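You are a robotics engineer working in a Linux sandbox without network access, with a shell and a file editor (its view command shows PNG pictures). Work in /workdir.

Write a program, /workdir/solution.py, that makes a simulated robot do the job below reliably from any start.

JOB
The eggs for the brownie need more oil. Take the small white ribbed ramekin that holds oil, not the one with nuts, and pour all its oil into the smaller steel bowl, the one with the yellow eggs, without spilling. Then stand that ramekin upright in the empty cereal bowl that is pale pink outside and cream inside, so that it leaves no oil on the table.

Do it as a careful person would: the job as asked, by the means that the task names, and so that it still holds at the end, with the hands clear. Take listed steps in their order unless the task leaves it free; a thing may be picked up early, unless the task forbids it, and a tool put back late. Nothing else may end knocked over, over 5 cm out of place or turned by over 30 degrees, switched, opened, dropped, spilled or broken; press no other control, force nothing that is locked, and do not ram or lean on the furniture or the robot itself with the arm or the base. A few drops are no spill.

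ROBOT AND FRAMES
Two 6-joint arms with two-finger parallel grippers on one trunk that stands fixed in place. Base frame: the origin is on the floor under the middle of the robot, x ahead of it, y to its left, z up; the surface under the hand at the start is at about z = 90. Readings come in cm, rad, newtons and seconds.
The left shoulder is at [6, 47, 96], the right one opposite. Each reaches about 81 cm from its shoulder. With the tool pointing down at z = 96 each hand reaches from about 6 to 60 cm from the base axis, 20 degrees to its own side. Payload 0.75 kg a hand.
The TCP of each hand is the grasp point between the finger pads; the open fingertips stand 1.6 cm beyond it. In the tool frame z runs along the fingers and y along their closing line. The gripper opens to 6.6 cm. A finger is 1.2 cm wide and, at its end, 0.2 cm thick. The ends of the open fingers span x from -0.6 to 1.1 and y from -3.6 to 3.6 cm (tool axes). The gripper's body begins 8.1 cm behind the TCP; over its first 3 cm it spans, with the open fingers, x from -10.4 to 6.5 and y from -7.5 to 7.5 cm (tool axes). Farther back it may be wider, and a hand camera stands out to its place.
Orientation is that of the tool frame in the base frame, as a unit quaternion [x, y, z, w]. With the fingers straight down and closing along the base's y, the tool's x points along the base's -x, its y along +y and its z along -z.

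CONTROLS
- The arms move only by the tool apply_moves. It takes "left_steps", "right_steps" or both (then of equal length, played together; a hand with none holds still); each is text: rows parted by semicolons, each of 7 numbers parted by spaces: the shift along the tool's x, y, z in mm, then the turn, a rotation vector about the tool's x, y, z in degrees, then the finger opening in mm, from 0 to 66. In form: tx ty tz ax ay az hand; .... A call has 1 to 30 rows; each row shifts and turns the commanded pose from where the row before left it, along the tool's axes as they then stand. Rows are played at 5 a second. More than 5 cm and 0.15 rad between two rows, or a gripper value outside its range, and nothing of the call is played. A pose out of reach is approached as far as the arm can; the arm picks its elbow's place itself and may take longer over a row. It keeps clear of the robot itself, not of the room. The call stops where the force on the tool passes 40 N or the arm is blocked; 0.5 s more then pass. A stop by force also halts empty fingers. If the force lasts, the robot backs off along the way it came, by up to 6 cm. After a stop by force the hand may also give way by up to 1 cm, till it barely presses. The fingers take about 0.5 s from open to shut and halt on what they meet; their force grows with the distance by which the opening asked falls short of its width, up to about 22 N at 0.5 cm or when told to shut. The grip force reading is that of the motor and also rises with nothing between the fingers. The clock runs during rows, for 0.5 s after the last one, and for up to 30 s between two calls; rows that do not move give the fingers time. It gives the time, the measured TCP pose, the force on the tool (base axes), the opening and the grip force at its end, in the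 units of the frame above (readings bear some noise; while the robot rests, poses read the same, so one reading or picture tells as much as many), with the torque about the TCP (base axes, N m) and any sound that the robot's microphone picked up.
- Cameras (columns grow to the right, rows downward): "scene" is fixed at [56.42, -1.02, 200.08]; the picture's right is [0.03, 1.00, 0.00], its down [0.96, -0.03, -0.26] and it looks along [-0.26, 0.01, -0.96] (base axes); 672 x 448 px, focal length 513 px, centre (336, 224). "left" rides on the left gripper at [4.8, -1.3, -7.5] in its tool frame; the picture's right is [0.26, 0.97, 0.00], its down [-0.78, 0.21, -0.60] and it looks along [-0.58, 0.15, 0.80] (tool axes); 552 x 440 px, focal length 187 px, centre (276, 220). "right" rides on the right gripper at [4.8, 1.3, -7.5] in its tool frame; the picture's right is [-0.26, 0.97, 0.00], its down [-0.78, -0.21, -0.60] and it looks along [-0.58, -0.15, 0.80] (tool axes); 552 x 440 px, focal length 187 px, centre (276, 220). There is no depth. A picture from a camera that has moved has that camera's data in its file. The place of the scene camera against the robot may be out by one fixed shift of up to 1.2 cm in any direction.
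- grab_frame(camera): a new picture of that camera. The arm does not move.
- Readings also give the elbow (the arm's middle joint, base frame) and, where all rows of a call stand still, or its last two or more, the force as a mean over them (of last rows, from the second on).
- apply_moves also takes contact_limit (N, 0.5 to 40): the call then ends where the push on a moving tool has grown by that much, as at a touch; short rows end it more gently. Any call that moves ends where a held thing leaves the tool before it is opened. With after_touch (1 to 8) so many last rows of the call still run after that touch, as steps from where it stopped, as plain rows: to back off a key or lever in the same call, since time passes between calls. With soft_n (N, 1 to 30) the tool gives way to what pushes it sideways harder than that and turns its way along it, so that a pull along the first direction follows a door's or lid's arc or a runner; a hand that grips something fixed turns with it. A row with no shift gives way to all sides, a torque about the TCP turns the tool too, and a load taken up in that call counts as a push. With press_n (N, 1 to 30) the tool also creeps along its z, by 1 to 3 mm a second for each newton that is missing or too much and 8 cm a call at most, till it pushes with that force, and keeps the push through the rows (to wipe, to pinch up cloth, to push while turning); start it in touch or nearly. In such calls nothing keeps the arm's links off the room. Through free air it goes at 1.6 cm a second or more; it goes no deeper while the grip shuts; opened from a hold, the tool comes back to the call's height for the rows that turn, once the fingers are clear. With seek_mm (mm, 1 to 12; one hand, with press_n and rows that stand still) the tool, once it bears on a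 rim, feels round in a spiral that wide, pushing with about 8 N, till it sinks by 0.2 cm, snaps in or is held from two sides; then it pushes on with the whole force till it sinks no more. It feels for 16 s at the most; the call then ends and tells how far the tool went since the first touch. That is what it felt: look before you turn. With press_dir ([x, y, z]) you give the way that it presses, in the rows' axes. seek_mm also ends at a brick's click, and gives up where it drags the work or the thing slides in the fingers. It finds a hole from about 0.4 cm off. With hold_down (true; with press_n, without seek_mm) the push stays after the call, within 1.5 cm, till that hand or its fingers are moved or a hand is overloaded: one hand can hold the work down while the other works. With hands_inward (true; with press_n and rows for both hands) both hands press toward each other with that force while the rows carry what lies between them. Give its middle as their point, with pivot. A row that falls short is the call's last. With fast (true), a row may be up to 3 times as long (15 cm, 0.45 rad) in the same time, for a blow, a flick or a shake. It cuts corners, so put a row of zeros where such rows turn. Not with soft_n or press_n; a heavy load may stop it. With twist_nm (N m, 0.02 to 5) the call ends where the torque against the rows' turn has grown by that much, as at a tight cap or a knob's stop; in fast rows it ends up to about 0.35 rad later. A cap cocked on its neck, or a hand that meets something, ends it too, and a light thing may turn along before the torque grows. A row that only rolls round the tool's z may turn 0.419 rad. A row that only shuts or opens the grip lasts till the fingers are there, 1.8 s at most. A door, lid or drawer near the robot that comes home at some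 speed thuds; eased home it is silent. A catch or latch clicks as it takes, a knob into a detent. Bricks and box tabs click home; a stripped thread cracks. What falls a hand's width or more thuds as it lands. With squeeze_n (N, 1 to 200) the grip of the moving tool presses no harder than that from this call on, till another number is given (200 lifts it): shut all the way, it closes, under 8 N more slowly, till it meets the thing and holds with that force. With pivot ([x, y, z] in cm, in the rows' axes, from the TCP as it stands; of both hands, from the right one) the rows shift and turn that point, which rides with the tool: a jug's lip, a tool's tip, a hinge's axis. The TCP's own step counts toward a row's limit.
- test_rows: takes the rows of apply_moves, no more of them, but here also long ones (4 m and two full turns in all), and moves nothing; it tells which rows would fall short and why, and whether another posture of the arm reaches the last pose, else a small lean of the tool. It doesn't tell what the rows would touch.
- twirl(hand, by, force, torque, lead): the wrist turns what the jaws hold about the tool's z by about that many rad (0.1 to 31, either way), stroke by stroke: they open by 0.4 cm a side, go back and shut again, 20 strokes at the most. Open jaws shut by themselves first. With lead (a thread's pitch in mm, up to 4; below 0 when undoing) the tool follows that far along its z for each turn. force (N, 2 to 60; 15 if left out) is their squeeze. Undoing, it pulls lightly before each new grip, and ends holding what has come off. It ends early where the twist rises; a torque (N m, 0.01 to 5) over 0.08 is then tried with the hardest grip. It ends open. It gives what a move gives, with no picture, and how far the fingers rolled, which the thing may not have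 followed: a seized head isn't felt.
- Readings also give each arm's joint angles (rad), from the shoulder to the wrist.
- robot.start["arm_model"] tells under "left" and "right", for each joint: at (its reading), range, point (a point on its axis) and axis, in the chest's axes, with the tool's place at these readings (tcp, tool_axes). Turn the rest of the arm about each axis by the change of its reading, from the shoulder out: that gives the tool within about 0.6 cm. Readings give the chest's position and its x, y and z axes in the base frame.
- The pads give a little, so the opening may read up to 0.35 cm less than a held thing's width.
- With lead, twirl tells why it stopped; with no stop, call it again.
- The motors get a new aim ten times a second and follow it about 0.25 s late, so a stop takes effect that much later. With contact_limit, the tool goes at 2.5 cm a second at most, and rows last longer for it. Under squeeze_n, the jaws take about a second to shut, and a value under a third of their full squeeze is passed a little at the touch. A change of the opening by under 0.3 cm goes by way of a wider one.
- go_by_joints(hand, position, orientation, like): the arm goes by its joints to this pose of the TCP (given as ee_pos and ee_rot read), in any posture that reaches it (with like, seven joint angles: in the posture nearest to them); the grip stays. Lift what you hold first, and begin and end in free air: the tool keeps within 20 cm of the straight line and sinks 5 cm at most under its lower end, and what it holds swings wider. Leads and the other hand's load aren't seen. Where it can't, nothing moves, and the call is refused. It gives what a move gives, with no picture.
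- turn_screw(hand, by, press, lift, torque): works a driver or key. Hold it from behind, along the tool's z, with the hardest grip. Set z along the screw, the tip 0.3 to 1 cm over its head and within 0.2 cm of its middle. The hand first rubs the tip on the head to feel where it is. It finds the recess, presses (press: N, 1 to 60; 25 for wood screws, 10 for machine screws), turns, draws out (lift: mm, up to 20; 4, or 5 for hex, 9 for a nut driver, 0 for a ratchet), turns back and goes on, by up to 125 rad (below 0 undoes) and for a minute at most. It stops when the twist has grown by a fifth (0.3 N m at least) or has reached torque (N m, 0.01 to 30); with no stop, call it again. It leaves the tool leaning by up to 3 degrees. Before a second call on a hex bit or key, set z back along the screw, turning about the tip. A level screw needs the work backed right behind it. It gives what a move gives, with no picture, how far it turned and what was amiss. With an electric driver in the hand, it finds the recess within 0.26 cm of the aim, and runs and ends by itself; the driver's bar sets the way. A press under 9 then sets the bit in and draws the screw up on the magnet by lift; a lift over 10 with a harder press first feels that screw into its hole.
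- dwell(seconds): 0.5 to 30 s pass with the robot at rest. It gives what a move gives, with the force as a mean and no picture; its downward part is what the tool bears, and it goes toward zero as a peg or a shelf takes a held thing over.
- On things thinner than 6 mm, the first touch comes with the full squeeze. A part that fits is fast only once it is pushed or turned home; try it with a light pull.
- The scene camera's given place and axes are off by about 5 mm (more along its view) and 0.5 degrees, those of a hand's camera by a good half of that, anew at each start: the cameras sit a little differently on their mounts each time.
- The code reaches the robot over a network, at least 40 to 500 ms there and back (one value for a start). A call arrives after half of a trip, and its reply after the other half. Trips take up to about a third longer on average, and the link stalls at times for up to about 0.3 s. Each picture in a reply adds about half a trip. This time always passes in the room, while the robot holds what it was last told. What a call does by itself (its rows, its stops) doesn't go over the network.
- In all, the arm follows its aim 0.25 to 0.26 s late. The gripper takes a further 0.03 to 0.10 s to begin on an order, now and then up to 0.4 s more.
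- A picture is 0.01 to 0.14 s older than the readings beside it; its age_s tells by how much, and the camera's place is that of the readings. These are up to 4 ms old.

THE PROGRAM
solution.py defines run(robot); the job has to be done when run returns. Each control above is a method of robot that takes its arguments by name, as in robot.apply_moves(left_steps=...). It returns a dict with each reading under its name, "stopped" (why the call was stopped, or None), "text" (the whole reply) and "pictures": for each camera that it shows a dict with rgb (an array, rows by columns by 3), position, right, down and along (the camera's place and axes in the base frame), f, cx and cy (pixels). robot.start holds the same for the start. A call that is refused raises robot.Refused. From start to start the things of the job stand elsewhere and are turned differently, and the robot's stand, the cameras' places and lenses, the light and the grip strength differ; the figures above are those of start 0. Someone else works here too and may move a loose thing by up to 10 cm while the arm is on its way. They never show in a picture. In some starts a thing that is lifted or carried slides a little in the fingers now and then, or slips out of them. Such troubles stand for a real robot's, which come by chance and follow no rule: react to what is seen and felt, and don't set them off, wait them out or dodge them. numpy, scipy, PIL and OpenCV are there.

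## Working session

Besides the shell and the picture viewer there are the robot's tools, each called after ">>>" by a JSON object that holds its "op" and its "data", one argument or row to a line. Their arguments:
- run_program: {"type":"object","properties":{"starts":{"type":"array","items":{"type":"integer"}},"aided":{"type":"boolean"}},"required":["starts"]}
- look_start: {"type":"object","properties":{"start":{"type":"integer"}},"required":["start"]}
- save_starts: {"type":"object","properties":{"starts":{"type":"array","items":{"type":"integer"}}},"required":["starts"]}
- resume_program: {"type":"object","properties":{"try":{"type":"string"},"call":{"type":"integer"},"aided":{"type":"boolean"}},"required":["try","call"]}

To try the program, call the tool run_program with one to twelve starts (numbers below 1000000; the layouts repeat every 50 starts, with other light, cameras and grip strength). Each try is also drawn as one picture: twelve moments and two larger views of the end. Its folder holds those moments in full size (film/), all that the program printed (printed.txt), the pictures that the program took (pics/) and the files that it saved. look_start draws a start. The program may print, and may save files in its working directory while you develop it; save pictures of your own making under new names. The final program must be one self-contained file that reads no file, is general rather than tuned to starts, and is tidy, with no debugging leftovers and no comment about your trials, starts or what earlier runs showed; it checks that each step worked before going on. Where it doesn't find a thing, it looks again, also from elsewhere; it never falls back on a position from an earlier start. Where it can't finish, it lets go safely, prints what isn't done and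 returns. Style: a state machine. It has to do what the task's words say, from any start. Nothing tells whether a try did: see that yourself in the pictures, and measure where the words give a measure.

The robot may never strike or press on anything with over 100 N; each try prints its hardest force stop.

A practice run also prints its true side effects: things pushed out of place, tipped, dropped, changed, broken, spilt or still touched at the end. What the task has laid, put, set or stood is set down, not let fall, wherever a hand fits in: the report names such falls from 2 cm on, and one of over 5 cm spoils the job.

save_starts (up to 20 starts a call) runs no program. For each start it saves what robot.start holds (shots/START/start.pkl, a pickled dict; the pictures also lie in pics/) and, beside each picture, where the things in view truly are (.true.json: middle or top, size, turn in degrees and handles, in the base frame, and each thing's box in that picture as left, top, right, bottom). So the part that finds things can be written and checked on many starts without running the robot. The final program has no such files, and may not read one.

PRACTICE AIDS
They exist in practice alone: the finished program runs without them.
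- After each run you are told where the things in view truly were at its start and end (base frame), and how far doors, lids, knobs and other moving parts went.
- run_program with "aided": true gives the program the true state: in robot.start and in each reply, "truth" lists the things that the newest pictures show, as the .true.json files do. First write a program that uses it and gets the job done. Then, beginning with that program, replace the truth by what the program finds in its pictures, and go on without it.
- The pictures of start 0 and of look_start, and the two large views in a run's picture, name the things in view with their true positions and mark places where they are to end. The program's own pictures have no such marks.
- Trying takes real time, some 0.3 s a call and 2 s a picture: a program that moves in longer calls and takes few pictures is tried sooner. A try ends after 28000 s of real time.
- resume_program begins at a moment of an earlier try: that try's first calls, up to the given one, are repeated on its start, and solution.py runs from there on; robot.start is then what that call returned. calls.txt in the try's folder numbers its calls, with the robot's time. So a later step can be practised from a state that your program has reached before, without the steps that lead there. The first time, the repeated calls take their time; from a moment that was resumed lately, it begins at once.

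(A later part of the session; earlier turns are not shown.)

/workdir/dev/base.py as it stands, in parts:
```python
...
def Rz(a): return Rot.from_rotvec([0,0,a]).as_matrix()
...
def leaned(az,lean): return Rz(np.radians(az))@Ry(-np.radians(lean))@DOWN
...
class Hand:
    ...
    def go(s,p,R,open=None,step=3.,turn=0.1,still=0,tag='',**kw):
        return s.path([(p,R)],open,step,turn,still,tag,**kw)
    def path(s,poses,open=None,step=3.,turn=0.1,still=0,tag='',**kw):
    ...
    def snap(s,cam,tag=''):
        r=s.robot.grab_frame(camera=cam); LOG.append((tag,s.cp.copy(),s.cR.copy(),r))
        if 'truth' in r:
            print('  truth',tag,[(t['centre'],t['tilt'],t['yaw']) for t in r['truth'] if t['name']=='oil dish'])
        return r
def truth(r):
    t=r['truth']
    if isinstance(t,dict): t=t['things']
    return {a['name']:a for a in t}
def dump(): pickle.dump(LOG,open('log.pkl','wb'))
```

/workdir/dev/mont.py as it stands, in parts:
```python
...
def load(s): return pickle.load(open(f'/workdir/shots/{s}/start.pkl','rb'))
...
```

>>> {"op": "run_program", "data": {
  "starts": [14],
  "aided": true
}}

```text
start 14: the program ran to its end; ended at 19 s after 19 calls; force stops 0; side effects: none; picture: runs/003_start14/film.png
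truly, at the start (base frame, cm): oil dish middle [32.2, 1.0, 92.3], turned 90.0 degrees; small mixing bowl middle [48.2, 8.9, 95.0], turned 90.0 degrees; pink bowl top [53.2, -13.4, 90.7], turned 165.0 degrees; silicone spatula middle [41.5, -49.5, 90.6], turned -178.0 degrees; cake tin middle [41.5, -33.5, 93.7], turned 90.0 degrees; whisk middle [42.5, -59.0, 92.7], turned 168.0 degrees; large mixing bowl middle [52.2, 33.4, 96.1], turned 90.0 degrees; fork middle [57.3, 39.4, 98.0], turned -111.0 degrees; hazelnut dish middle [42.0, 69.5, 92.3], turned 90.0 degrees; lid middle [34.0, 80.0, 102.0], turned 75.0 degrees; small hanging ring middle [40.3, 15.1, 96.5], turned to 90.0 degrees (shut 8.0, open 100.0); cocoa tin middle [34.0, 80.0, 96.3], turned 75.0 degrees; wooden spoon middle [59.5, -54.5, 90.8], turned 93.0 degrees; serving tray middle [51.9, 22.2, 91.5], turned 90.0 degrees; large hanging ring middle [63.2, 23.3, 99.2], turned to 33.0 degrees (shut 8.0, open 100.0)
truly, at the end (base frame, cm): oil dish middle [32.2, 1.0, 92.3], turned 90.0 degrees; small mixing bowl middle [48.2, 8.9, 95.0], turned 90.0 degrees; pink bowl top [53.2, -13.4, 90.7], turned 165.0 degrees; fork middle [51.7, 7.1, 95.6], turned 170.0 degrees; cereal bowl middle [53.2, -13.4, 93.1], turned 165.0 degrees; serving tray middle [51.9, 22.2, 91.5], turned 90.0 degrees; large mixing bowl middle [52.2, 33.4, 96.1], turned 90.0 degrees; cake tin middle [41.5, -33.5, 93.7], turned 90.0 degrees; large hanging ring middle [63.2, 23.3, 99.2], turned to 33.0 degrees (shut 8.0, open 100.0); split ring middle [64.5, 22.9, 97.3], turned to 0.0 degrees (shut -70.0, open 70.0); fork middle [57.3, 39.4, 98.0], turned -111.0 degrees
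truly, parts that move: small hanging ring turns from 8 (shut) to 100 (open) degrees: 90 at the start, 90 to 90 on the way, 90 at the end; large hanging ring turns from 8 (shut) to 100 (open) degrees: 33 at the start, 33 to 33 on the way, 33 at the end; split ring turns from -70 (shut) to 70 (open) degrees: 0 at the start, 0 to 0 on the way, 0 at the end
, -0.03]
right_gripper_width: 6.59
right_finger_force: 0.0
right_joint angles: [0.597, 0.271, 0.0, 1.169, -0.002, 1.189, -0.014]
right_elbow: [16.97, -39.1, 123.2]
right joints allow a turn about the tool's z of: [2.967, -2.967]
chest position: [0.0, -0.0, 96.01]
chest axes: [[1.0, 0.0, 0.0], [0.0, 1.0, 0.0], [0.0, 0.0, 1.0]]
  truth  [([32.2, 1.0, 92.3], 0, 90.0)]
dict_keys(['stopped', 'text', 'taken', 'truth', 'pictures'])
taken
same t 4.2 cmd [ 50.2 -16.4 110. ] err [ 0.04 -0.43 -0.04] rot [-0.44  0.21 -0.36] F [-14.6, -10.4, -9.4] w 6.59 0.1 q [0.597, 0.278, 0.0, 1.155, 0.003, 1.19, -0.016] None []
same t 5.1 cmd [ 50.2 -16.4 110. ] err [ 0.05 -0.42 -0.03] rot [-0.41  0.11 -0.37] F [-14.0, -10.8, -8.0] w 6.59 0.0 q [0.599, 0.279, 0.0, 1.155, 0.003, 1.19, -0.016] None []
pink t 6.3 cmd [ 50.2 -16.4 103. ] err [ 0.18 -0.19  0.46] rot [-0.26  0.01 -0.32] F [2.1, 1.2, 5.7] w 6.59 0.0 q [0.6, 0.278, 0.0, 1.374, 0.003, 0.97, -0.017] None []
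  truth  [([32.2, 1.0, 92.3], 0, 90.0)]
oil t 8.8 cmd [ 32.2  -7.  110. ] err [ 0.45  0.02 -2.04] rot [-2.27  0.71 -0.34] F [1.7, 2.5, -7.3] w 6.59 0.1 q [0.967, 0.099, 0.0, 1.457, 0.045, 1.107, -0.112] None []
  truth  [([32.2, 1.0, 92.3], 0, 90.0)]
oil t 10.7 cmd [ 28.51   3.01 103.  ] err [-0.02 -0.6  -0.63] rot [-1.12  0.13 -0.25] F [-6.7, -15.3, -3.4] w 2.95 0.0 q [1.162, 0.311, 0.0, 1.356, -0.063, 0.974, 0.113] None []
  truth  [([32.2, 1.0, 92.3], 0, 90.0)]
  truth  [([32.2, 1.0, 92.3], 0, 90.0)]
oil t 12.2 cmd [28.51  3.01 99.  ] err [ 0.08 -0.24  0.19] rot [-0.42 -0.36  0.27] F [0.1, 0.8, 5.9] w 2.95 0.1 q [1.164, 0.33, 0.0, 1.44, -0.07, 0.855, 0.117] None []
  truth  [([32.2, 1.0, 92.3], 0, 90.0)]
shut t 13.8 cmd [28.51  3.01 99.  ] err [ 0.07 -0.25  0.05] rot [-0.42 -0.36  0.27] F [-0.2, 0.9, 5.7] w 0.02 25.8 q [1.164, 0.332, 0.0, 1.442, -0.07, 0.853, 0.117] None []
  truth  [([32.2, 1.0, 92.3], 0, 90.0)]
left t 17.3 cmd [ 20.  25. 108.] err [0.17 0.06 0.46] rot [ 0.08 -0.66  0.63] F [1.1, 1.4, 5.2] w 6.61 0.0 q [0.932, -0.546, 0.0, 2.035, 0.089, 1.314, -0.29] None []
left t 18.8 cmd [ 20.  20. 100.] err [0.03 0.17 0.41] rot [ 0.17 -0.67  0.07] F [0.5, 2.6, 4.9] w 6.61 0.0 q [1.035, -0.482, 0.0, 2.309, 0.113, 0.801, -0.246] None []
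  truth  [([32.2, 1.0, 92.3], 0, 90.0)]
right hand would fall short: row 1 (row 1: joint 2 at its end (1 is at the shoulder); short by 1.5 cm and 0.0 rad; no clear posture reaches the last pose from here; it does with the tool turned by [0.471, 0.105, 0.192] rad about the base axes)
```

```bash
cd /workdir/runs/003_start14; ls . pics film; cut -c1-400 printed.txt | head -30; cat calls.txt | cut -c1-200 | head; python3 -c "
import pickle
L=pickle.load(open('log.pkl','rb'))
seen=set()
for tag,cp,cR,r in L:
    for t in r.get('truth',[]):
        k=(t['name'],str(t.get('centre')))
        if k not in seen: seen.add(k); print(t)
"; cd /workdir; cat > dev/grid.py <<'E'
import sys,cv2,numpy as np
out,n=sys.argv[1],int(sys.argv[2]); ims=[cv2.imread(f) for f in sys.argv[3:]]
H=max(i.shape[0] for i in ims);W=max(i.shape[1] for i in ims)
o=np.zeros((H*((len(ims)+n-1)//n),W*n,3),np.uint8)
for k,i in enumerate(ims):
    cv2.putText(i,sys.argv[3+k].replace('runs/','').replace('pics/','')[-34:],(4,14),0,0.45,(0,255,255),1)
    o[k//n*H:k//n*H+i.shape[0],k%n*W:k%n*W+i.shape[1]]=i
cv2.imwrite(out,o)
E
python3 dev/grid.py dev/g.png 3 runs/003_start14/pics/*right.png runs/003_start14/pics/*left.png
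```

```text
.:
calls.txt
film
film.png
log.pkl
pics
printed.txt
solution.py

film:
00_0s.png
01_0s.png
02_5s.png
03_5s.png
04_11s.png
05_11s.png
06_11s.png
07_11s.png
08_17s.png
09_17s.png
10_19s.png
11_19s.png

pics:
000_left.json
000_left.png
000_right.json
000_right.png
000_scene.json
000_scene.png
002_right.json
002_right.png
007_right.json
007_right.png
009_right.json
009_right.png
012_right.json
012_right.png
013_scene.json
013_scene.png
015_right.json
015_right.png
017_right.json
017_right.png
021_left.json
021_left.png
[{'name': 'oil dish', 'centre': [32.2, 1.0, 92.3], 'size': [9.0, 8.8, 4.6], 'yaw': 90.0, 'tilt': 0, 'foot_top_z': [90.0, 94.6]}, {'name': 'small mixing bowl', 'centre': [48.2, 8.9, 95.0], 'size': [21.9, 21.9, 9.2], 'yaw': 90.0, 'tilt': 0, 'foot_top_z': [90.4, 99.6]}, {'name': 'pink bowl', 'top': [53.2, -13.4, 90.7], 'size': [4.9, 4.9], 'yaw': 165.0}, {'name': 'silicone spatula', 'centre': [41.5, -
pink t 3.2 cmd [ 50.2 -16.4 110. ] err [-0.12 -0.67 -0.15] rot [-0.67  0.29 -0.55] F [-13.5, -10.8, -6.8] w 6.59 0.0 q [0.597, 0.271, 0.0, 1.169, -0.002, 1.189, -0.014] None []
t: 3.2
left_ee_pos: [30.05, 47.07, 115.8]
left_ee_rot: [0.0, 1.0, -0.001, -0.004]
left_force: [-1.0, -1.0, -1.4]
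left_torque: [0.1, -0.26, 0.01]
left_gripper_width: 6.61
left_finger_force: 0.1
left_joint angles: [-0.003, -0.335, 0.0, 1.585, 0.002, 1.901, -0.003]
left_elbow: [1.65, 47.03, 126.27]
right_ee_pos: [50.08, -17.07, 109.85]
right_ee_rot: [-0.291, 0.923, 0.073, 0.243]
right_force: [-13.5, -10.8, -6.8]
right_torque: [-0.33, 0.25, -0.03]
right_gripper_width: 6.59
right_finger_force: 0.0
right_joint angles: [0.597, 0.271, 0.0, 1.169, -0.002, 1.189, -0.014]
right_elbow: [16.97, -39.1, 123.2]
right joints allow a turn about the tool's z of: [2.967, -2.967]
chest position: [0.0, -0.0, 96.01]
chest axes: [[1.0, 0.0, 0.0], [0.0, 1.0, 0.0], [0.0, 0.0, 1.0]]
  truth  [([32.2, 1.0, 92.3], 0, 90.0)]
dict_keys(['stopped', 'text', 'taken', 'truth', 'pictures'])
taken
same t 4.2 cmd [ 50.2 -16.4 110. ] err [ 0.04 -0.43 -0.04] rot [-0.44  0.21 -0.36] F [-14.6, -10.4, -9.4] w 6.59 0.1 q [0.597, 0.278, 0.0, 1.155, 0.003, 1.19, -0.016] None []
same t 5.1 cmd [ 50.2 -16.4 110. ] err [ 0.05 -0.42 -0.03] rot [-0.41  0.11 -0.37] F [-14.0, -10.8, -8.0] w 6.59 0.0 q [0.599, 0.279, 0.0, 1.155, 0.003, 1.19, -0.016] None []
pink t 6.3 cmd [ 50.2 -16.4 103. ] err [ 0.18 -0.19  0.46] rot [-0.26  0.01 -0.32] F [2.1, 1.2, 5.7] w 6.59 0.0 q [0.6, 0.278, 0.0, 1.374, 0.003, 0.97, -0.017] None []
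  truth  [([32.2, 1.0, 92.3], 0, 90.0)]
oil t 8.8 cmd [ 32.2  -7.  110. ] err [ 0.45  0.02 -2.04] rot [-2.27  0.71 -0.34] F [1.7, 2.5, -7.3] w 6.59 0.1 q [0.967, 0.099, 0.0, 1.457, 0.045, 1.107, -0.112] None []
1 3.2 s apply_moves
2 3.3 s grab_frame
3 4.2 s apply_moves
4 5.1 s apply_moves
5 6.3 s apply_moves
6 6.5 s grab_frame
7 8.8 s apply_moves
8 8.9 s grab_frame
9 10.7 s apply_moves
10 10.8 s grab_frame
{'name': 'oil dish', 'centre': [32.2, 1.0, 92.3], 'size': [9.0, 8.8, 4.6], 'yaw': 90.0, 'tilt': 0, 'foot_top_z': [90.0, 94.6]}
{'name': 'small mixing bowl', 'centre': [48.2, 8.9, 95.0], 'size': [21.9, 21.9, 9.2], 'yaw': 90.0, 'tilt': 0, 'foot_top_z': [90.4, 99.6]}
{'name': 'pink bowl', 'top': [53.2, -13.4, 90.7], 'size': [4.9, 4.9], 'yaw': 165.0}
{'name': 'cereal bowl', 'centre': [53.2, -13.4, 93.1], 'size': [13.5, 13.3, 6.1], 'yaw': 165.0, 'tilt': 0, 'foot_top_z': [90.0, 96.1]}
{'name': 'cake tin', 'centre': [41.5, -33.5, 93.7], 'size': [21.0, 20.7, 7.5], 'yaw': 90.0, 'tilt': 0, 'foot_top_z': [90.0, 97.5]}
{'name': 'fork', 'centre': [51.7, 7.1, 95.6], 'size': [19.8, 2.8, 1.7], 'yaw': 170.0, 'tilt': 33, 'foot_top_z': [89.5, 101.7]}
{'name': 'large mixing bowl', 'centre': [52.2, 33.4, 96.1], 'size': [28.0, 28.0, 11.5], 'yaw': 90.0, 'tilt': 0, 'foot_top_z': [90.4, 101.9]}
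{'name': 'fork', 'centre': [57.3, 39.4, 98.0], 'size': [19.8, 2.8, 1.7], 'yaw': -111.0, 'tilt': 138, 'foot_top_z': [90.8, 105.2]}
{'name': 'hazelnut dish', 'centre': [42.0, 69.5, 92.3], 'size': [9.0, 8.8, 4.6], 'yaw': 90.0, 'tilt': 0, 'foot_top_z': [90.0, 94.6]}
{'name': 'lid', 'centre': [34.0, 80.0, 102.0], 'size': [8.6, 8.6, 1.8], 'yaw': 75.0, 'tilt': 0, 'foot_top_z': [101.1, 102.9]}
{'name': 'small hanging ring', 'centre': [40.3, 15.1, 96.5], 'moves': 'turns', 'axis': [-0.62, -0.79, 0.0], 'pivot': [40.3, 15.1, 98.1], 'now': 90.0, 'shut_open': [8.0, 100.0]}
{'name': 'cocoa tin', 'centre': [34.0, 80.0, 96.3], 'size': [7.8, 7.8, 12.6], 'yaw': 75.0, 'tilt': 0, 'foot_top_z': [90.0, 102.6]}
{'name': 'silicone spatula', 'centre': [41.5, -49.5, 90.6], 'size': [26.6, 5.4, 1.3], 'yaw': -178.0, 'tilt': 0, 'foot_top_z': [90.0, 91.3], 'handles': [[46.4, -49.3, 90.7]]}
{'name': 'wooden spoon', 'centre': [59.5, -54.5, 90.8], 'size': [29.9, 4.8, 1.6], 'yaw': 93.0, 'tilt': 0, 'foot_top_z': [90.0, 91.6], 'handles': [[59.8, -60.4, 90.6]]}
{'name': 'serving tray', 'centre': [51.9, 22.2, 91.5], 'size': [49.7, 29.0, 3.0], 'yaw': 90.0, 'tilt': 0, 'foot_top_z': [90.0, 93.0], 'handles': [[51.7, -2.0, 92.6], [52.1, 46.5, 92.6]]}
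{'name': 'large hanging ring', 'centre': [63.2, 23.3, 99.2], 'moves': 'turns', 'axis': [0.68, 0.74, 0.0], 'pivot': [61.9, 24.6, 100.4], 'now': 33.0, 'shut_open': [8.0, 100.0]}
{'name': 'split ring', 'centre': [64.5, 22.9, 97.3], 'moves': 'turns', 'axis': [0.0, 1.0, 0.0], 'pivot': [64.5, 23.0, 98.4], 'now': 0.0, 'shut_open': [-70.0, 70.0]}
```

View /workdir/dev/g.png

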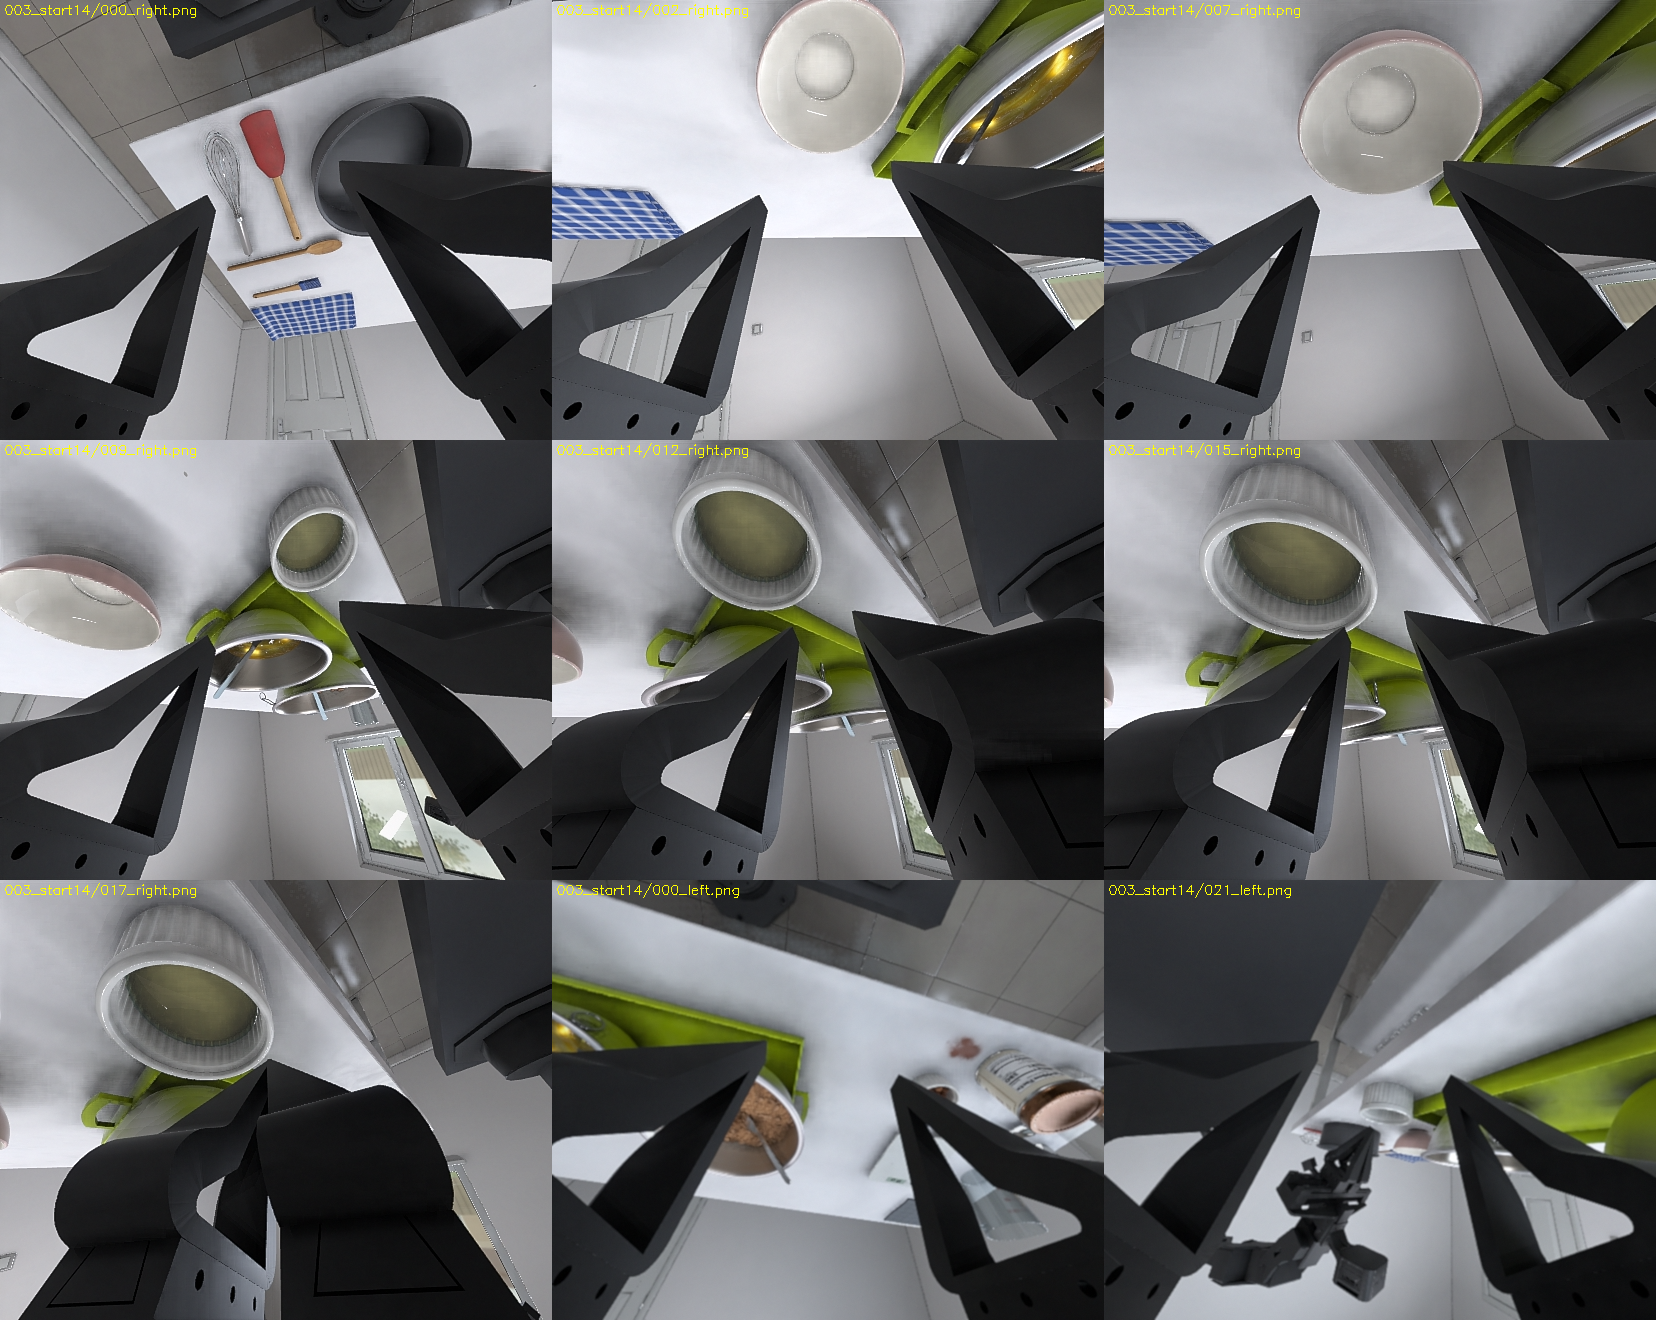

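View /workdir/runs/003_start14/film.png

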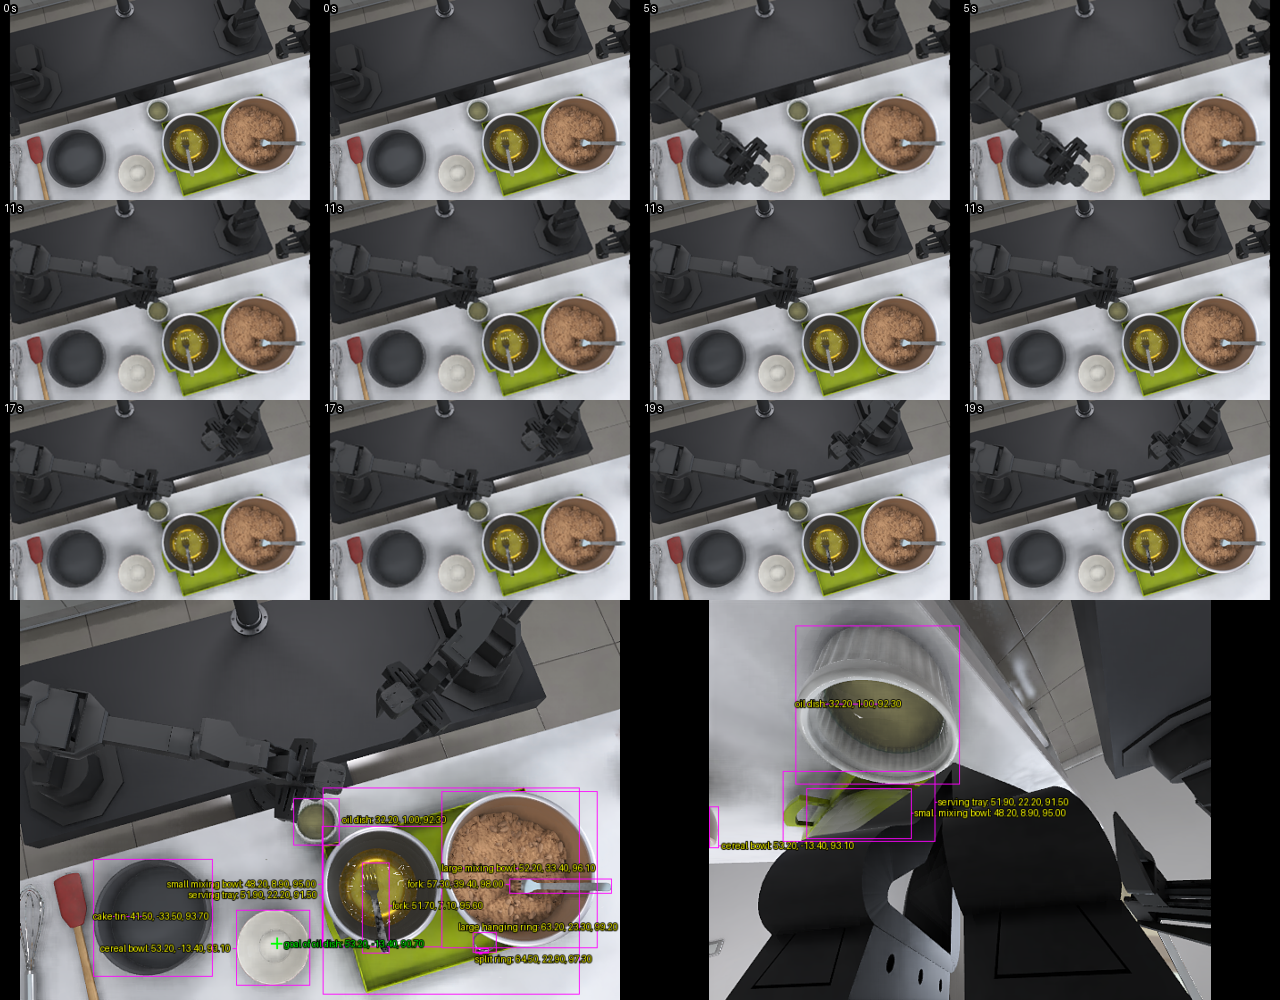

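```bash
cd /workdir; cat > dev/ov.py <<'E'
import pickle,sys,numpy as np,cv2
def proj(p,X):
    d=np.asarray(X,float)-p['position']
    z=np.maximum(d@p['along'],0.1); return np.stack([p['cx']+p['f']*(d@p['right'])/z,p['cy']+p['f']*(d@p['down'])/z],-1)
def circ(c,r,z):
    a=np.linspace(0,2*np.pi,60); return np.stack([c[0]+r*np.cos(a),c[1]+r*np.sin(a),z+0*a],1)
if __name__=='__main__':
    L=pickle.load(open(sys.argv[1]+'/log.pkl','rb'))
    ims=[]
    for tag,cp,cR,r in L:
        if 'right' in r['pictures']:
            p=r['pictures']['right']; im=p['rgb'].copy()
            for c,rr,z in (((32.2,1),4.45,94.6),((48.2,8.9),10.9,99.6),((53.2,-13.4),6.7,96.1),((52.2,33.4),14,101.9)):
                for u in proj(p,circ(c,rr,z)): cv2.circle(im,tuple(int(round(v)) for v in u),1,(255,0,0),-1)
            ims.append(im[:320]); print(p['f'],p['position'])
    cv2.imwrite('dev/g.png',np.vstack([np.hstack(ims[:3]),np.hstack(ims[3:6])])[:,:,::-1])
E
python3 dev/ov.py runs/003_start14; python3 -c "
import cv2,numpy as np
a=cv2.imread('runs/003_start14/pics/015_right.png')[10:210,80:300]
b=cv2.imread('runs/003_start14/pics/007_right.png')[10:210,180:400]
cv2.imwrite('dev/c.png',cv2.resize(np.hstack([a,b]),None,fx=3.5,fy=3.5,interpolation=cv2.INTER_CUBIC))"
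```

```text
186.9 [ 42.9  -20.44 113.93]
186.9 [ 43.14 -20.1  107.42]
186.9 [ 27.72 -13.14 112.35]
186.9 [ 23.54  -3.77 106.48]
186.9 [ 23.66  -3.59 103.17]
186.9 [ 23.65  -3.61 103.1 ]
```

View /workdir/dev/g.png

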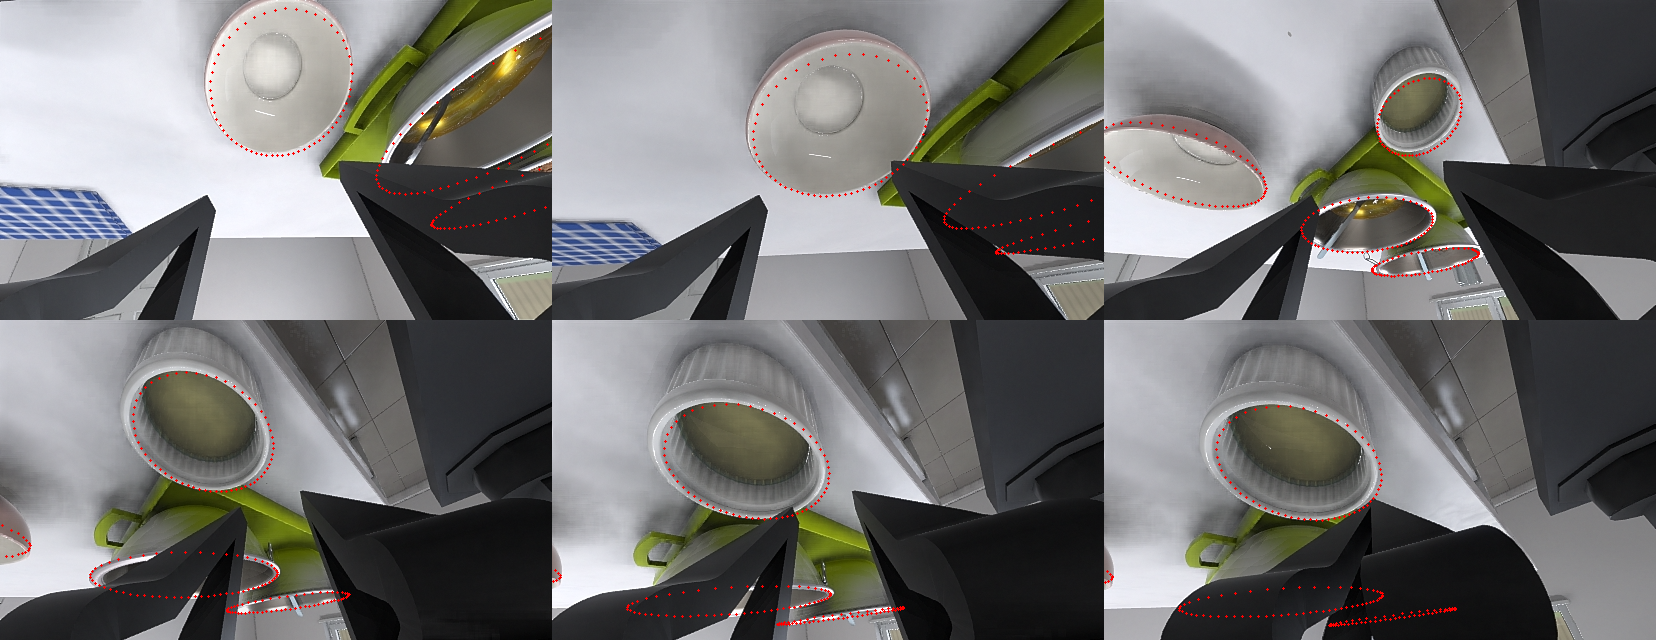

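View /workdir/dev/c.png

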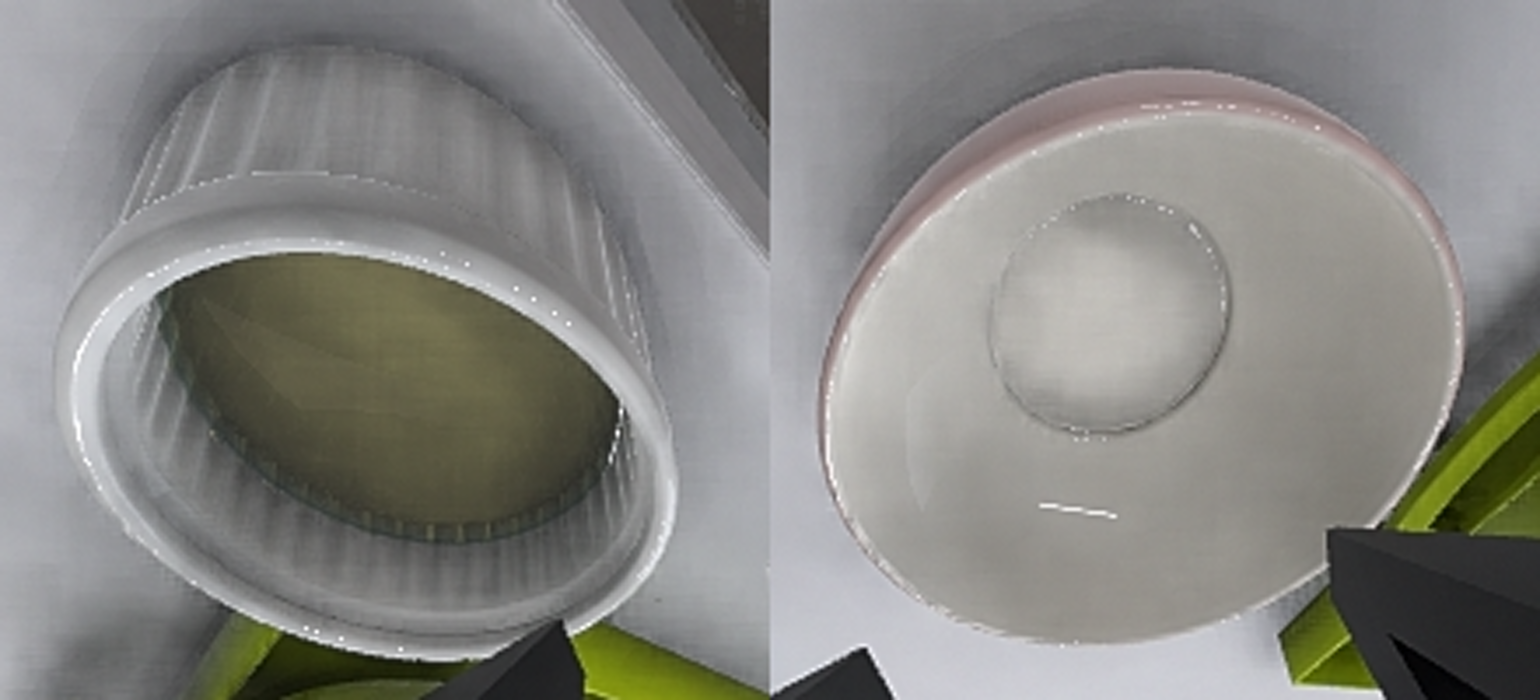

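```bash
cd /workdir; cat > dev/reach.py <<'E'
from base import *
# finger outline from the right camera picture, assuming the near face x = 0.8
cam=np.array([4.8,1.3,-7.5]); r=np.array([-.26,.97,0]); d=np.array([-.78,-.21,-.6]); a=np.array([-.58,-.15,.8])
for n,(u,v) in dict(tip=(215,208),tipo=(208,196),padend=(165,400),outer=(85,265),o2=(0,283),hole=(28,348),rtip=(340,162),rout=(470,166),rpad=(468,398)).items():
    ray=a+r*(u-276)/186.9+d*(v-220)/186.9
    print(n,[cam+ray*(x-cam[0])/ray[0] for x in (0.6,1.1,-0.6)])
for th in (20,30,35,40,45,50):
    W=np.array([0,4.2,-0.3])-20*leaned(0,th)[:,2]
    print('lean',th)
    for al,lz in ((0,106),(20,105),(35,104),(45,103.5),(60,103),(80,102.5),(100,102.5),(115,102.5)):
        out=[]
        for lam in (-45,-60,-75,-90,-105,-120,-135,-150):
            l=np.array([np.cos(np.radians(lam)),np.sin(np.radians(lam)),0])
            T=Rot.from_rotvec(np.radians(al)*np.cross([0,0,1],l)).as_matrix()
            w=T@(W-4.4*l); h=lz+w[2]-96
            out.append('%5.1f/%5.1f'%(np.sqrt(59.7**2-h*h)+np.hypot(*w[:2]),w[2]))
        print('  %3d'%al,' '.join(out))
E
cd dev; python3 reach.py
```

```text
tip [array([ 0.6 , -2.98,  0.41]), array([ 1.1 , -2.47, -0.53]), array([-0.6 , -4.2 ,  2.67])]
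tipo [array([ 0.6 , -3.89,  2.06]), array([ 1.1 , -3.27,  0.92]), array([-0.6 , -5.37,  4.79])]
padend [array([ 0.6 , -2.01, -6.71]), array([ 1.1 , -1.62, -6.8 ]), array([-0.6 , -2.96, -6.48])]
outer [array([ 0.6 , -8.67, -2.02]), array([ 1.1 , -7.48, -2.67]), array([ -0.6 , -11.52,  -0.45])]
o2 [array([  0.6 , -13.83,  -2.03]), array([  1.1 , -12.03,  -2.68]), array([ -0.6 , -18.15,  -0.47])]
hole [array([ 0.6 , -7.33, -5.38]), array([ 1.1 , -6.3 , -5.63]), array([-0.6 , -9.8 , -4.77])]
rtip [array([0.6 , 3.73, 2.2 ]), array([1.1 , 3.44, 1.05]), array([-0.6 ,  4.43,  4.97])]
rout [array([ 0.6 ,  7.47, -0.95]), array([ 1.1 ,  6.74, -1.73]), array([-0.6 ,  9.23,  0.92])]
rpad [array([ 0.6 ,  3.01, -6.9 ]), array([ 1.1 ,  2.8 , -6.97]), array([-0.6 ,  3.5 , -6.72])]
lean 20
    0  64.8/ 18.5  64.5/ 18.5  64.1/ 18.5  63.5/ 18.5  62.7/ 18.5  61.7/ 18.5  60.7/ 18.5  59.5/ 18.5
   20  56.8/ 21.6  57.3/ 21.3  58.1/ 20.9  59.1/ 20.3  60.1/ 19.7  61.0/ 19.0  61.9/ 18.2  62.6/ 17.6
   35  53.5/ 22.2  55.8/ 21.7  58.1/ 21.0  60.4/ 20.1  62.5/ 19.0  64.4/ 17.8  66.0/ 16.6  67.2/ 15.5
   45  56.9/ 21.7  58.6/ 21.2  60.9/ 20.3  63.2/ 19.2  65.4/ 17.8  67.4/ 16.3  69.1/ 14.9  70.4/ 13.5
   60  63.4/ 19.8  64.6/ 19.2  66.4/ 18.1  68.4/ 16.7  70.3/ 15.0  72.0/ 13.2  73.5/ 11.4  74.5/  9.7
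   80  71.8/ 15.2  72.6/ 14.5  73.7/ 13.3  74.9/ 11.7  76.1/  9.8  77.1/  7.8  77.9/  5.7  78.2/  3.8
  100  78.1/  8.8  78.5/  8.1  78.9/  6.9  79.4/  5.3  79.7/  3.4  79.8/  1.3  79.6/ -0.7  79.2/ -2.6
  115  80.9/  3.2  80.9/  2.6  81.0/  1.5  80.9/ -0.0  80.6/ -1.8  80.0/ -3.6  79.2/ -5.5  78.1/ -7.3
lean 30
    0  68.2/ 17.0  67.8/ 17.0  67.2/ 17.0  66.4/ 17.0  65.5/ 17.0  64.4/ 17.0  63.3/ 17.0  62.1/ 17.0
   20  60.4/ 20.9  61.1/ 20.5  62.0/ 19.8  63.0/ 18.9  64.0/ 18.0  64.9/ 17.0  65.6/ 16.1  66.2/ 15.3
   35  56.1/ 22.2  58.6/ 21.4  61.2/ 20.3  63.7/ 18.9  65.9/ 17.3  67.8/ 15.7  69.3/ 14.1  70.4/ 12.7
   45  56.2/ 22.2  59.5/ 21.3  62.6/ 19.8  65.6/ 18.1  68.1/ 16.2  70.2/ 14.2  71.9/ 12.2  73.0/ 10.5
   60  61.3/ 21.0  63.9/ 19.8  66.8/ 18.1  69.6/ 16.0  72.0/ 13.6  73.9/ 11.1  75.3/  8.8  76.1/  6.6
   80  69.6/ 17.2  71.3/ 15.8  73.3/ 13.8  75.2/ 11.4  76.8/  8.7  77.9/  5.9  78.4/  3.2  78.4/  0.8
  100  76.7/ 11.3  77.5/  9.9  78.5/  7.9  79.3/  5.5  79.7/  2.8  79.7/  0.0  79.2/ -2.7  78.2/ -5.1
  115  80.3/  5.9  80.6/  4.6  80.8/  2.8  80.8/  0.6  80.4/ -1.9  79.5/ -4.4  78.2/ -6.9  76.5/ -9.2
lean 35
    0  70.0/ 16.1  69.5/ 16.1  68.9/ 16.1  68.0/ 16.1  67.0/ 16.1  66.0/ 16.1  64.8/ 16.1  63.7/ 16.1
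   20  62.4/ 20.4  63.1/ 19.8  64.0/ 19.0  65.0/ 18.1  65.9/ 17.0  66.7/ 15.9  67.4/ 14.9  67.9/ 13.9
   35  57.8/ 22.1  60.2/ 21.1  62.9/ 19.7  65.4/ 18.1  67.6/ 16.3  69.4/ 14.5  70.8/ 12.7  71.8/ 11.2
   45  56.9/ 22.3  60.4/ 21.1  63.8/ 19.5  66.9/ 17.5  69.5/ 15.3  71.6/ 13.0  73.1/ 10.8  74.1/  8.9
   60  60.5/ 21.4  63.8/ 20.0  67.2/ 17.9  70.3/ 15.5  72.9/ 12.8  74.8/ 10.0  76.0/  7.4  76.7/  5.1
   80  68.5/ 18.0  70.7/ 16.4  73.1/ 14.0  75.4/ 11.3  77.1/  8.2  78.1/  5.1  78.5/  2.1  78.3/ -0.6
  100  75.8/ 12.5  77.0/ 10.8  78.2/  8.5  79.2/  5.7  79.7/  2.6  79.6/ -0.5  78.9/ -3.5  77.6/ -6.2
  115  79.8/  7.2  80.3/  5.7  80.7/  3.6  80.8/  1.0  80.3/ -1.8  79.3/ -4.7  77.8/ -7.5  75.7/ -9.9
lean 40
    0  71.8/ 15.0  71.3/ 15.0  70.6/ 15.0  69.7/ 15.0  68.6/ 15.0  67.5/ 15.0  66.4/ 15.0  65.3/ 15.0
   20  64.3/ 19.7  65.1/ 19.1  66.0/ 18.1  66.9/ 17.1  67.8/ 15.9  68.5/ 14.7  69.1/ 13.5  69.5/ 12.5
   35  59.6/ 21.7  62.0/ 20.6  64.6/ 19.1  67.1/ 17.2  69.2/ 15.2  70.9/ 13.2  72.2/ 11.3  73.0/  9.6
   45  58.0/ 22.3  61.6/ 20.8  65.1/ 19.0  68.2/ 16.7  70.8/ 14.2  72.8/ 11.8  74.2/  9.4  75.0/  7.3
   60  60.1/ 21.8  63.9/ 20.0  67.7/ 17.7  71.0/ 15.0  73.7/ 12.0  75.5/  8.9  76.6/  6.0  77.1/  3.5
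   80  67.5/ 18.8  70.2/ 16.9  73.0/ 14.2  75.6/ 11.1  77.4/  7.7  78.4/  4.2  78.6/  0.9  78.1/ -2.0
  100  74.9/ 13.6  76.4/ 11.6  77.9/  9.0  79.2/  5.9  79.7/  2.4  79.5/ -1.0  78.5/ -4.3  76.9/ -7.2
  115  79.2/  8.6  79.9/  6.8  80.5/  4.3  80.7/  1.4  80.3/ -1.7  79.2/ -4.9  77.3/ -7.9  75.0/-10.5
lean 45
    0  73.5/ 13.8  72.9/ 13.8  72.2/ 13.8  71.3/ 13.8  70.2/ 13.8  69.1/ 13.8  68.0/ 13.8  66.9/ 13.8
   20  66.3/ 18.9  67.0/ 18.2  67.9/ 17.2  68.8/ 15.9  69.6/ 14.6  70.2/ 13.3  70.7/ 12.1  71.0/ 11.0
   35  61.4/ 21.3  63.8/ 20.0  66.3/ 18.3  68.7/ 16.3  70.7/ 14.1  72.3/ 11.9  73.4/  9.8  74.1/  8.0
   45  59.3/ 22.1  62.9/ 20.5  66.4/ 18.4  69.6/ 15.9  72.1/ 13.2  73.9/ 10.5  75.1/  7.9  75.7/  5.7
   60  60.0/ 22.0  64.3/ 20.0  68.4/ 17.4  71.8/ 14.4  74.5/ 11.1  76.2/  7.8  77.1/  4.6  77.3/  1.9
   80  66.5/ 19.5  69.7/ 17.3  73.0/ 14.3  75.8/ 10.9  77.7/  7.1  78.6/  3.4  78.5/ -0.2  77.7/ -3.3
  100  73.9/ 14.7  75.8/ 12.5  77.6/  9.5  79.1/  6.1  79.7/  2.3  79.4/ -1.5  78.2/ -5.0  76.2/ -8.1
  115  78.5/  9.9  79.4/  7.8  80.2/  5.1  80.6/  1.9  80.2/ -1.5  79.0/ -5.0  77.0/ -8.2  74.3/-11.1
lean 50
    0  75.1/ 12.6  74.5/ 12.6  73.8/ 12.6  72.8/ 12.6  71.8/ 12.6  70.6/ 12.6  69.5/ 12.6  68.4/ 12.6
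   20  68.3/ 18.0  69.0/ 17.2  69.8/ 16.0  70.6/ 14.7  71.3/ 13.3  71.8/ 11.9  72.1/ 10.6  72.3/  9.5
   35  63.3/ 20.7  65.6/ 19.3  68.1/ 17.4  70.3/ 15.2  72.2/ 12.9  73.6/ 10.5  74.5/  8.3  75.0/  6.4
   45  60.9/ 21.7  64.4/ 20.0  67.9/ 17.7  70.9/ 15.0  73.3/ 12.1  74.9/  9.1  75.9/  6.4  76.3/  4.1
   60  60.2/ 22.0  64.9/ 19.9  69.1/ 17.0  72.7/ 13.7  75.3/ 10.2  76.8/  6.6  77.5/  3.3  77.4/  0.4
   80  65.5/ 20.1  69.4/ 17.6  73.0/ 14.4  76.0/ 10.6  77.9/  6.6  78.7/  2.6  78.4/ -1.2  77.3/ -4.5
  100  72.8/ 15.7  75.1/ 13.3  77.3/ 10.1  79.0/  6.3  79.7/  2.2  79.3/ -1.8  77.8/ -5.6  75.6/ -8.8
  115  77.6/ 11.2  78.9/  8.9  79.9/  6.0  80.5/  2.5  80.2/ -1.2  78.9/ -5.0  76.7/ -8.4  73.6/-11.4
```

```bash
cd /workdir; cat > dev/e2.py <<'E'
LEAN=35
def tool(c,Rw):
    return c+Rw@np.array([0,4.15,-0.4]), Rw@leaned(0,LEAN)
def pourpose(lip,yaw,lam,al):
    l=np.array([np.cos(np.radians(lam)),np.sin(np.radians(lam)),0])
    Rw=Rz(np.radians(yaw))@Rot.from_rotvec(np.radians(al)*np.cross([0,0,1],l)).as_matrix()
    return tool(lip-4.3*Rw@l,Rw)
def azim(c): return np.degrees(np.arctan2(c[1]+47,c[0]-6))
def run(robot):
    T=truth(robot.start)
    h=Hand(robot,'right'); l=Hand(robot,'left')
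    c=np.array(T['oil dish']['centre']); k=np.array(T['pink bowl']['top']); b=np.array(T['small mixing bowl']['centre'])
    off=np.array([0.4,-0.3,0.8]); up=np.array([0,0,1.])
    try:
        c[2]=94.6
        Rw=Rz(np.radians(azim(c)))
        p,R=tool(c+off,Rw)
        h.go(p+12*up,R,tag='over',open=26)
        h.go(p+4*up,R,tag='near',step=1.5)
        h.go(p-0.3*up,R,tag='down',step=0.7,still=2); h.snap('right')
        h.go(h.cp,R,tag='shut',open=12,still=1)
        h.go(h.cp,R,tag='shut',open=0,still=3); h.snap('right')
        h.go(p+3*up,R,tag='lift',step=0.5); h.snap('right')
        h.go(p+12*up,R,tag='lift',step=1); h.snap('right')
        az=azim(b); u=np.array([np.cos(np.radians(az)),np.sin(np.radians(az)),0])
        lip=b-2.5*u
        def P(al):
            lip[2]=np.interp(al,[0,20,45,80],[107.5,106.5,104.5,103.5])
            return pourpose(lip,az,np.interp(al,[50,110],[-130,-95]),al)
        l.go([35,30,112],leaned(-55,20),tag='left')
        h.path([P(10)],tag='carry',step=1.2); h.snap('right')
        a0=10
        for a in (30,45,60,75,90,110):
            h.path([P(x) for x in np.arange(a0+2.5,a+.1,2.5)],tag='tilt%d'%a); h.snap('right'); a0=a
            if a in (60,110): h.snap('left'); h.snap('scene')
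        print(robot.dwell(seconds=4)['text'][-300:]); h.snap('right')
        h.path([P(x) for x in np.arange(105,9,-5)],tag='back')
        Rw=Rz(np.radians(azim(k)))
        k[2]=95.3
        p,R=tool(k+off,Rw)
        h.go(p+10*up,R,tag='overpink',step=2); h.snap('right')
        h.go(p+5*up,R,tag='overpink',step=1); h.snap('right')
        for z in (2,1,0.5,0,-0.5,-1):
            h.go(p+z*up,R,tag='down',step=.5,still=2); h.snap('right')
        h.go(h.cp,R,tag='open',open=16,still=3); h.snap('right')
        h.go(h.cp+8*up,R,tag='up',step=1); h.snap('right')
    finally: dump()
E
cat dev/base.py dev/e2.py > solution.py
```

```text
(no output)
```

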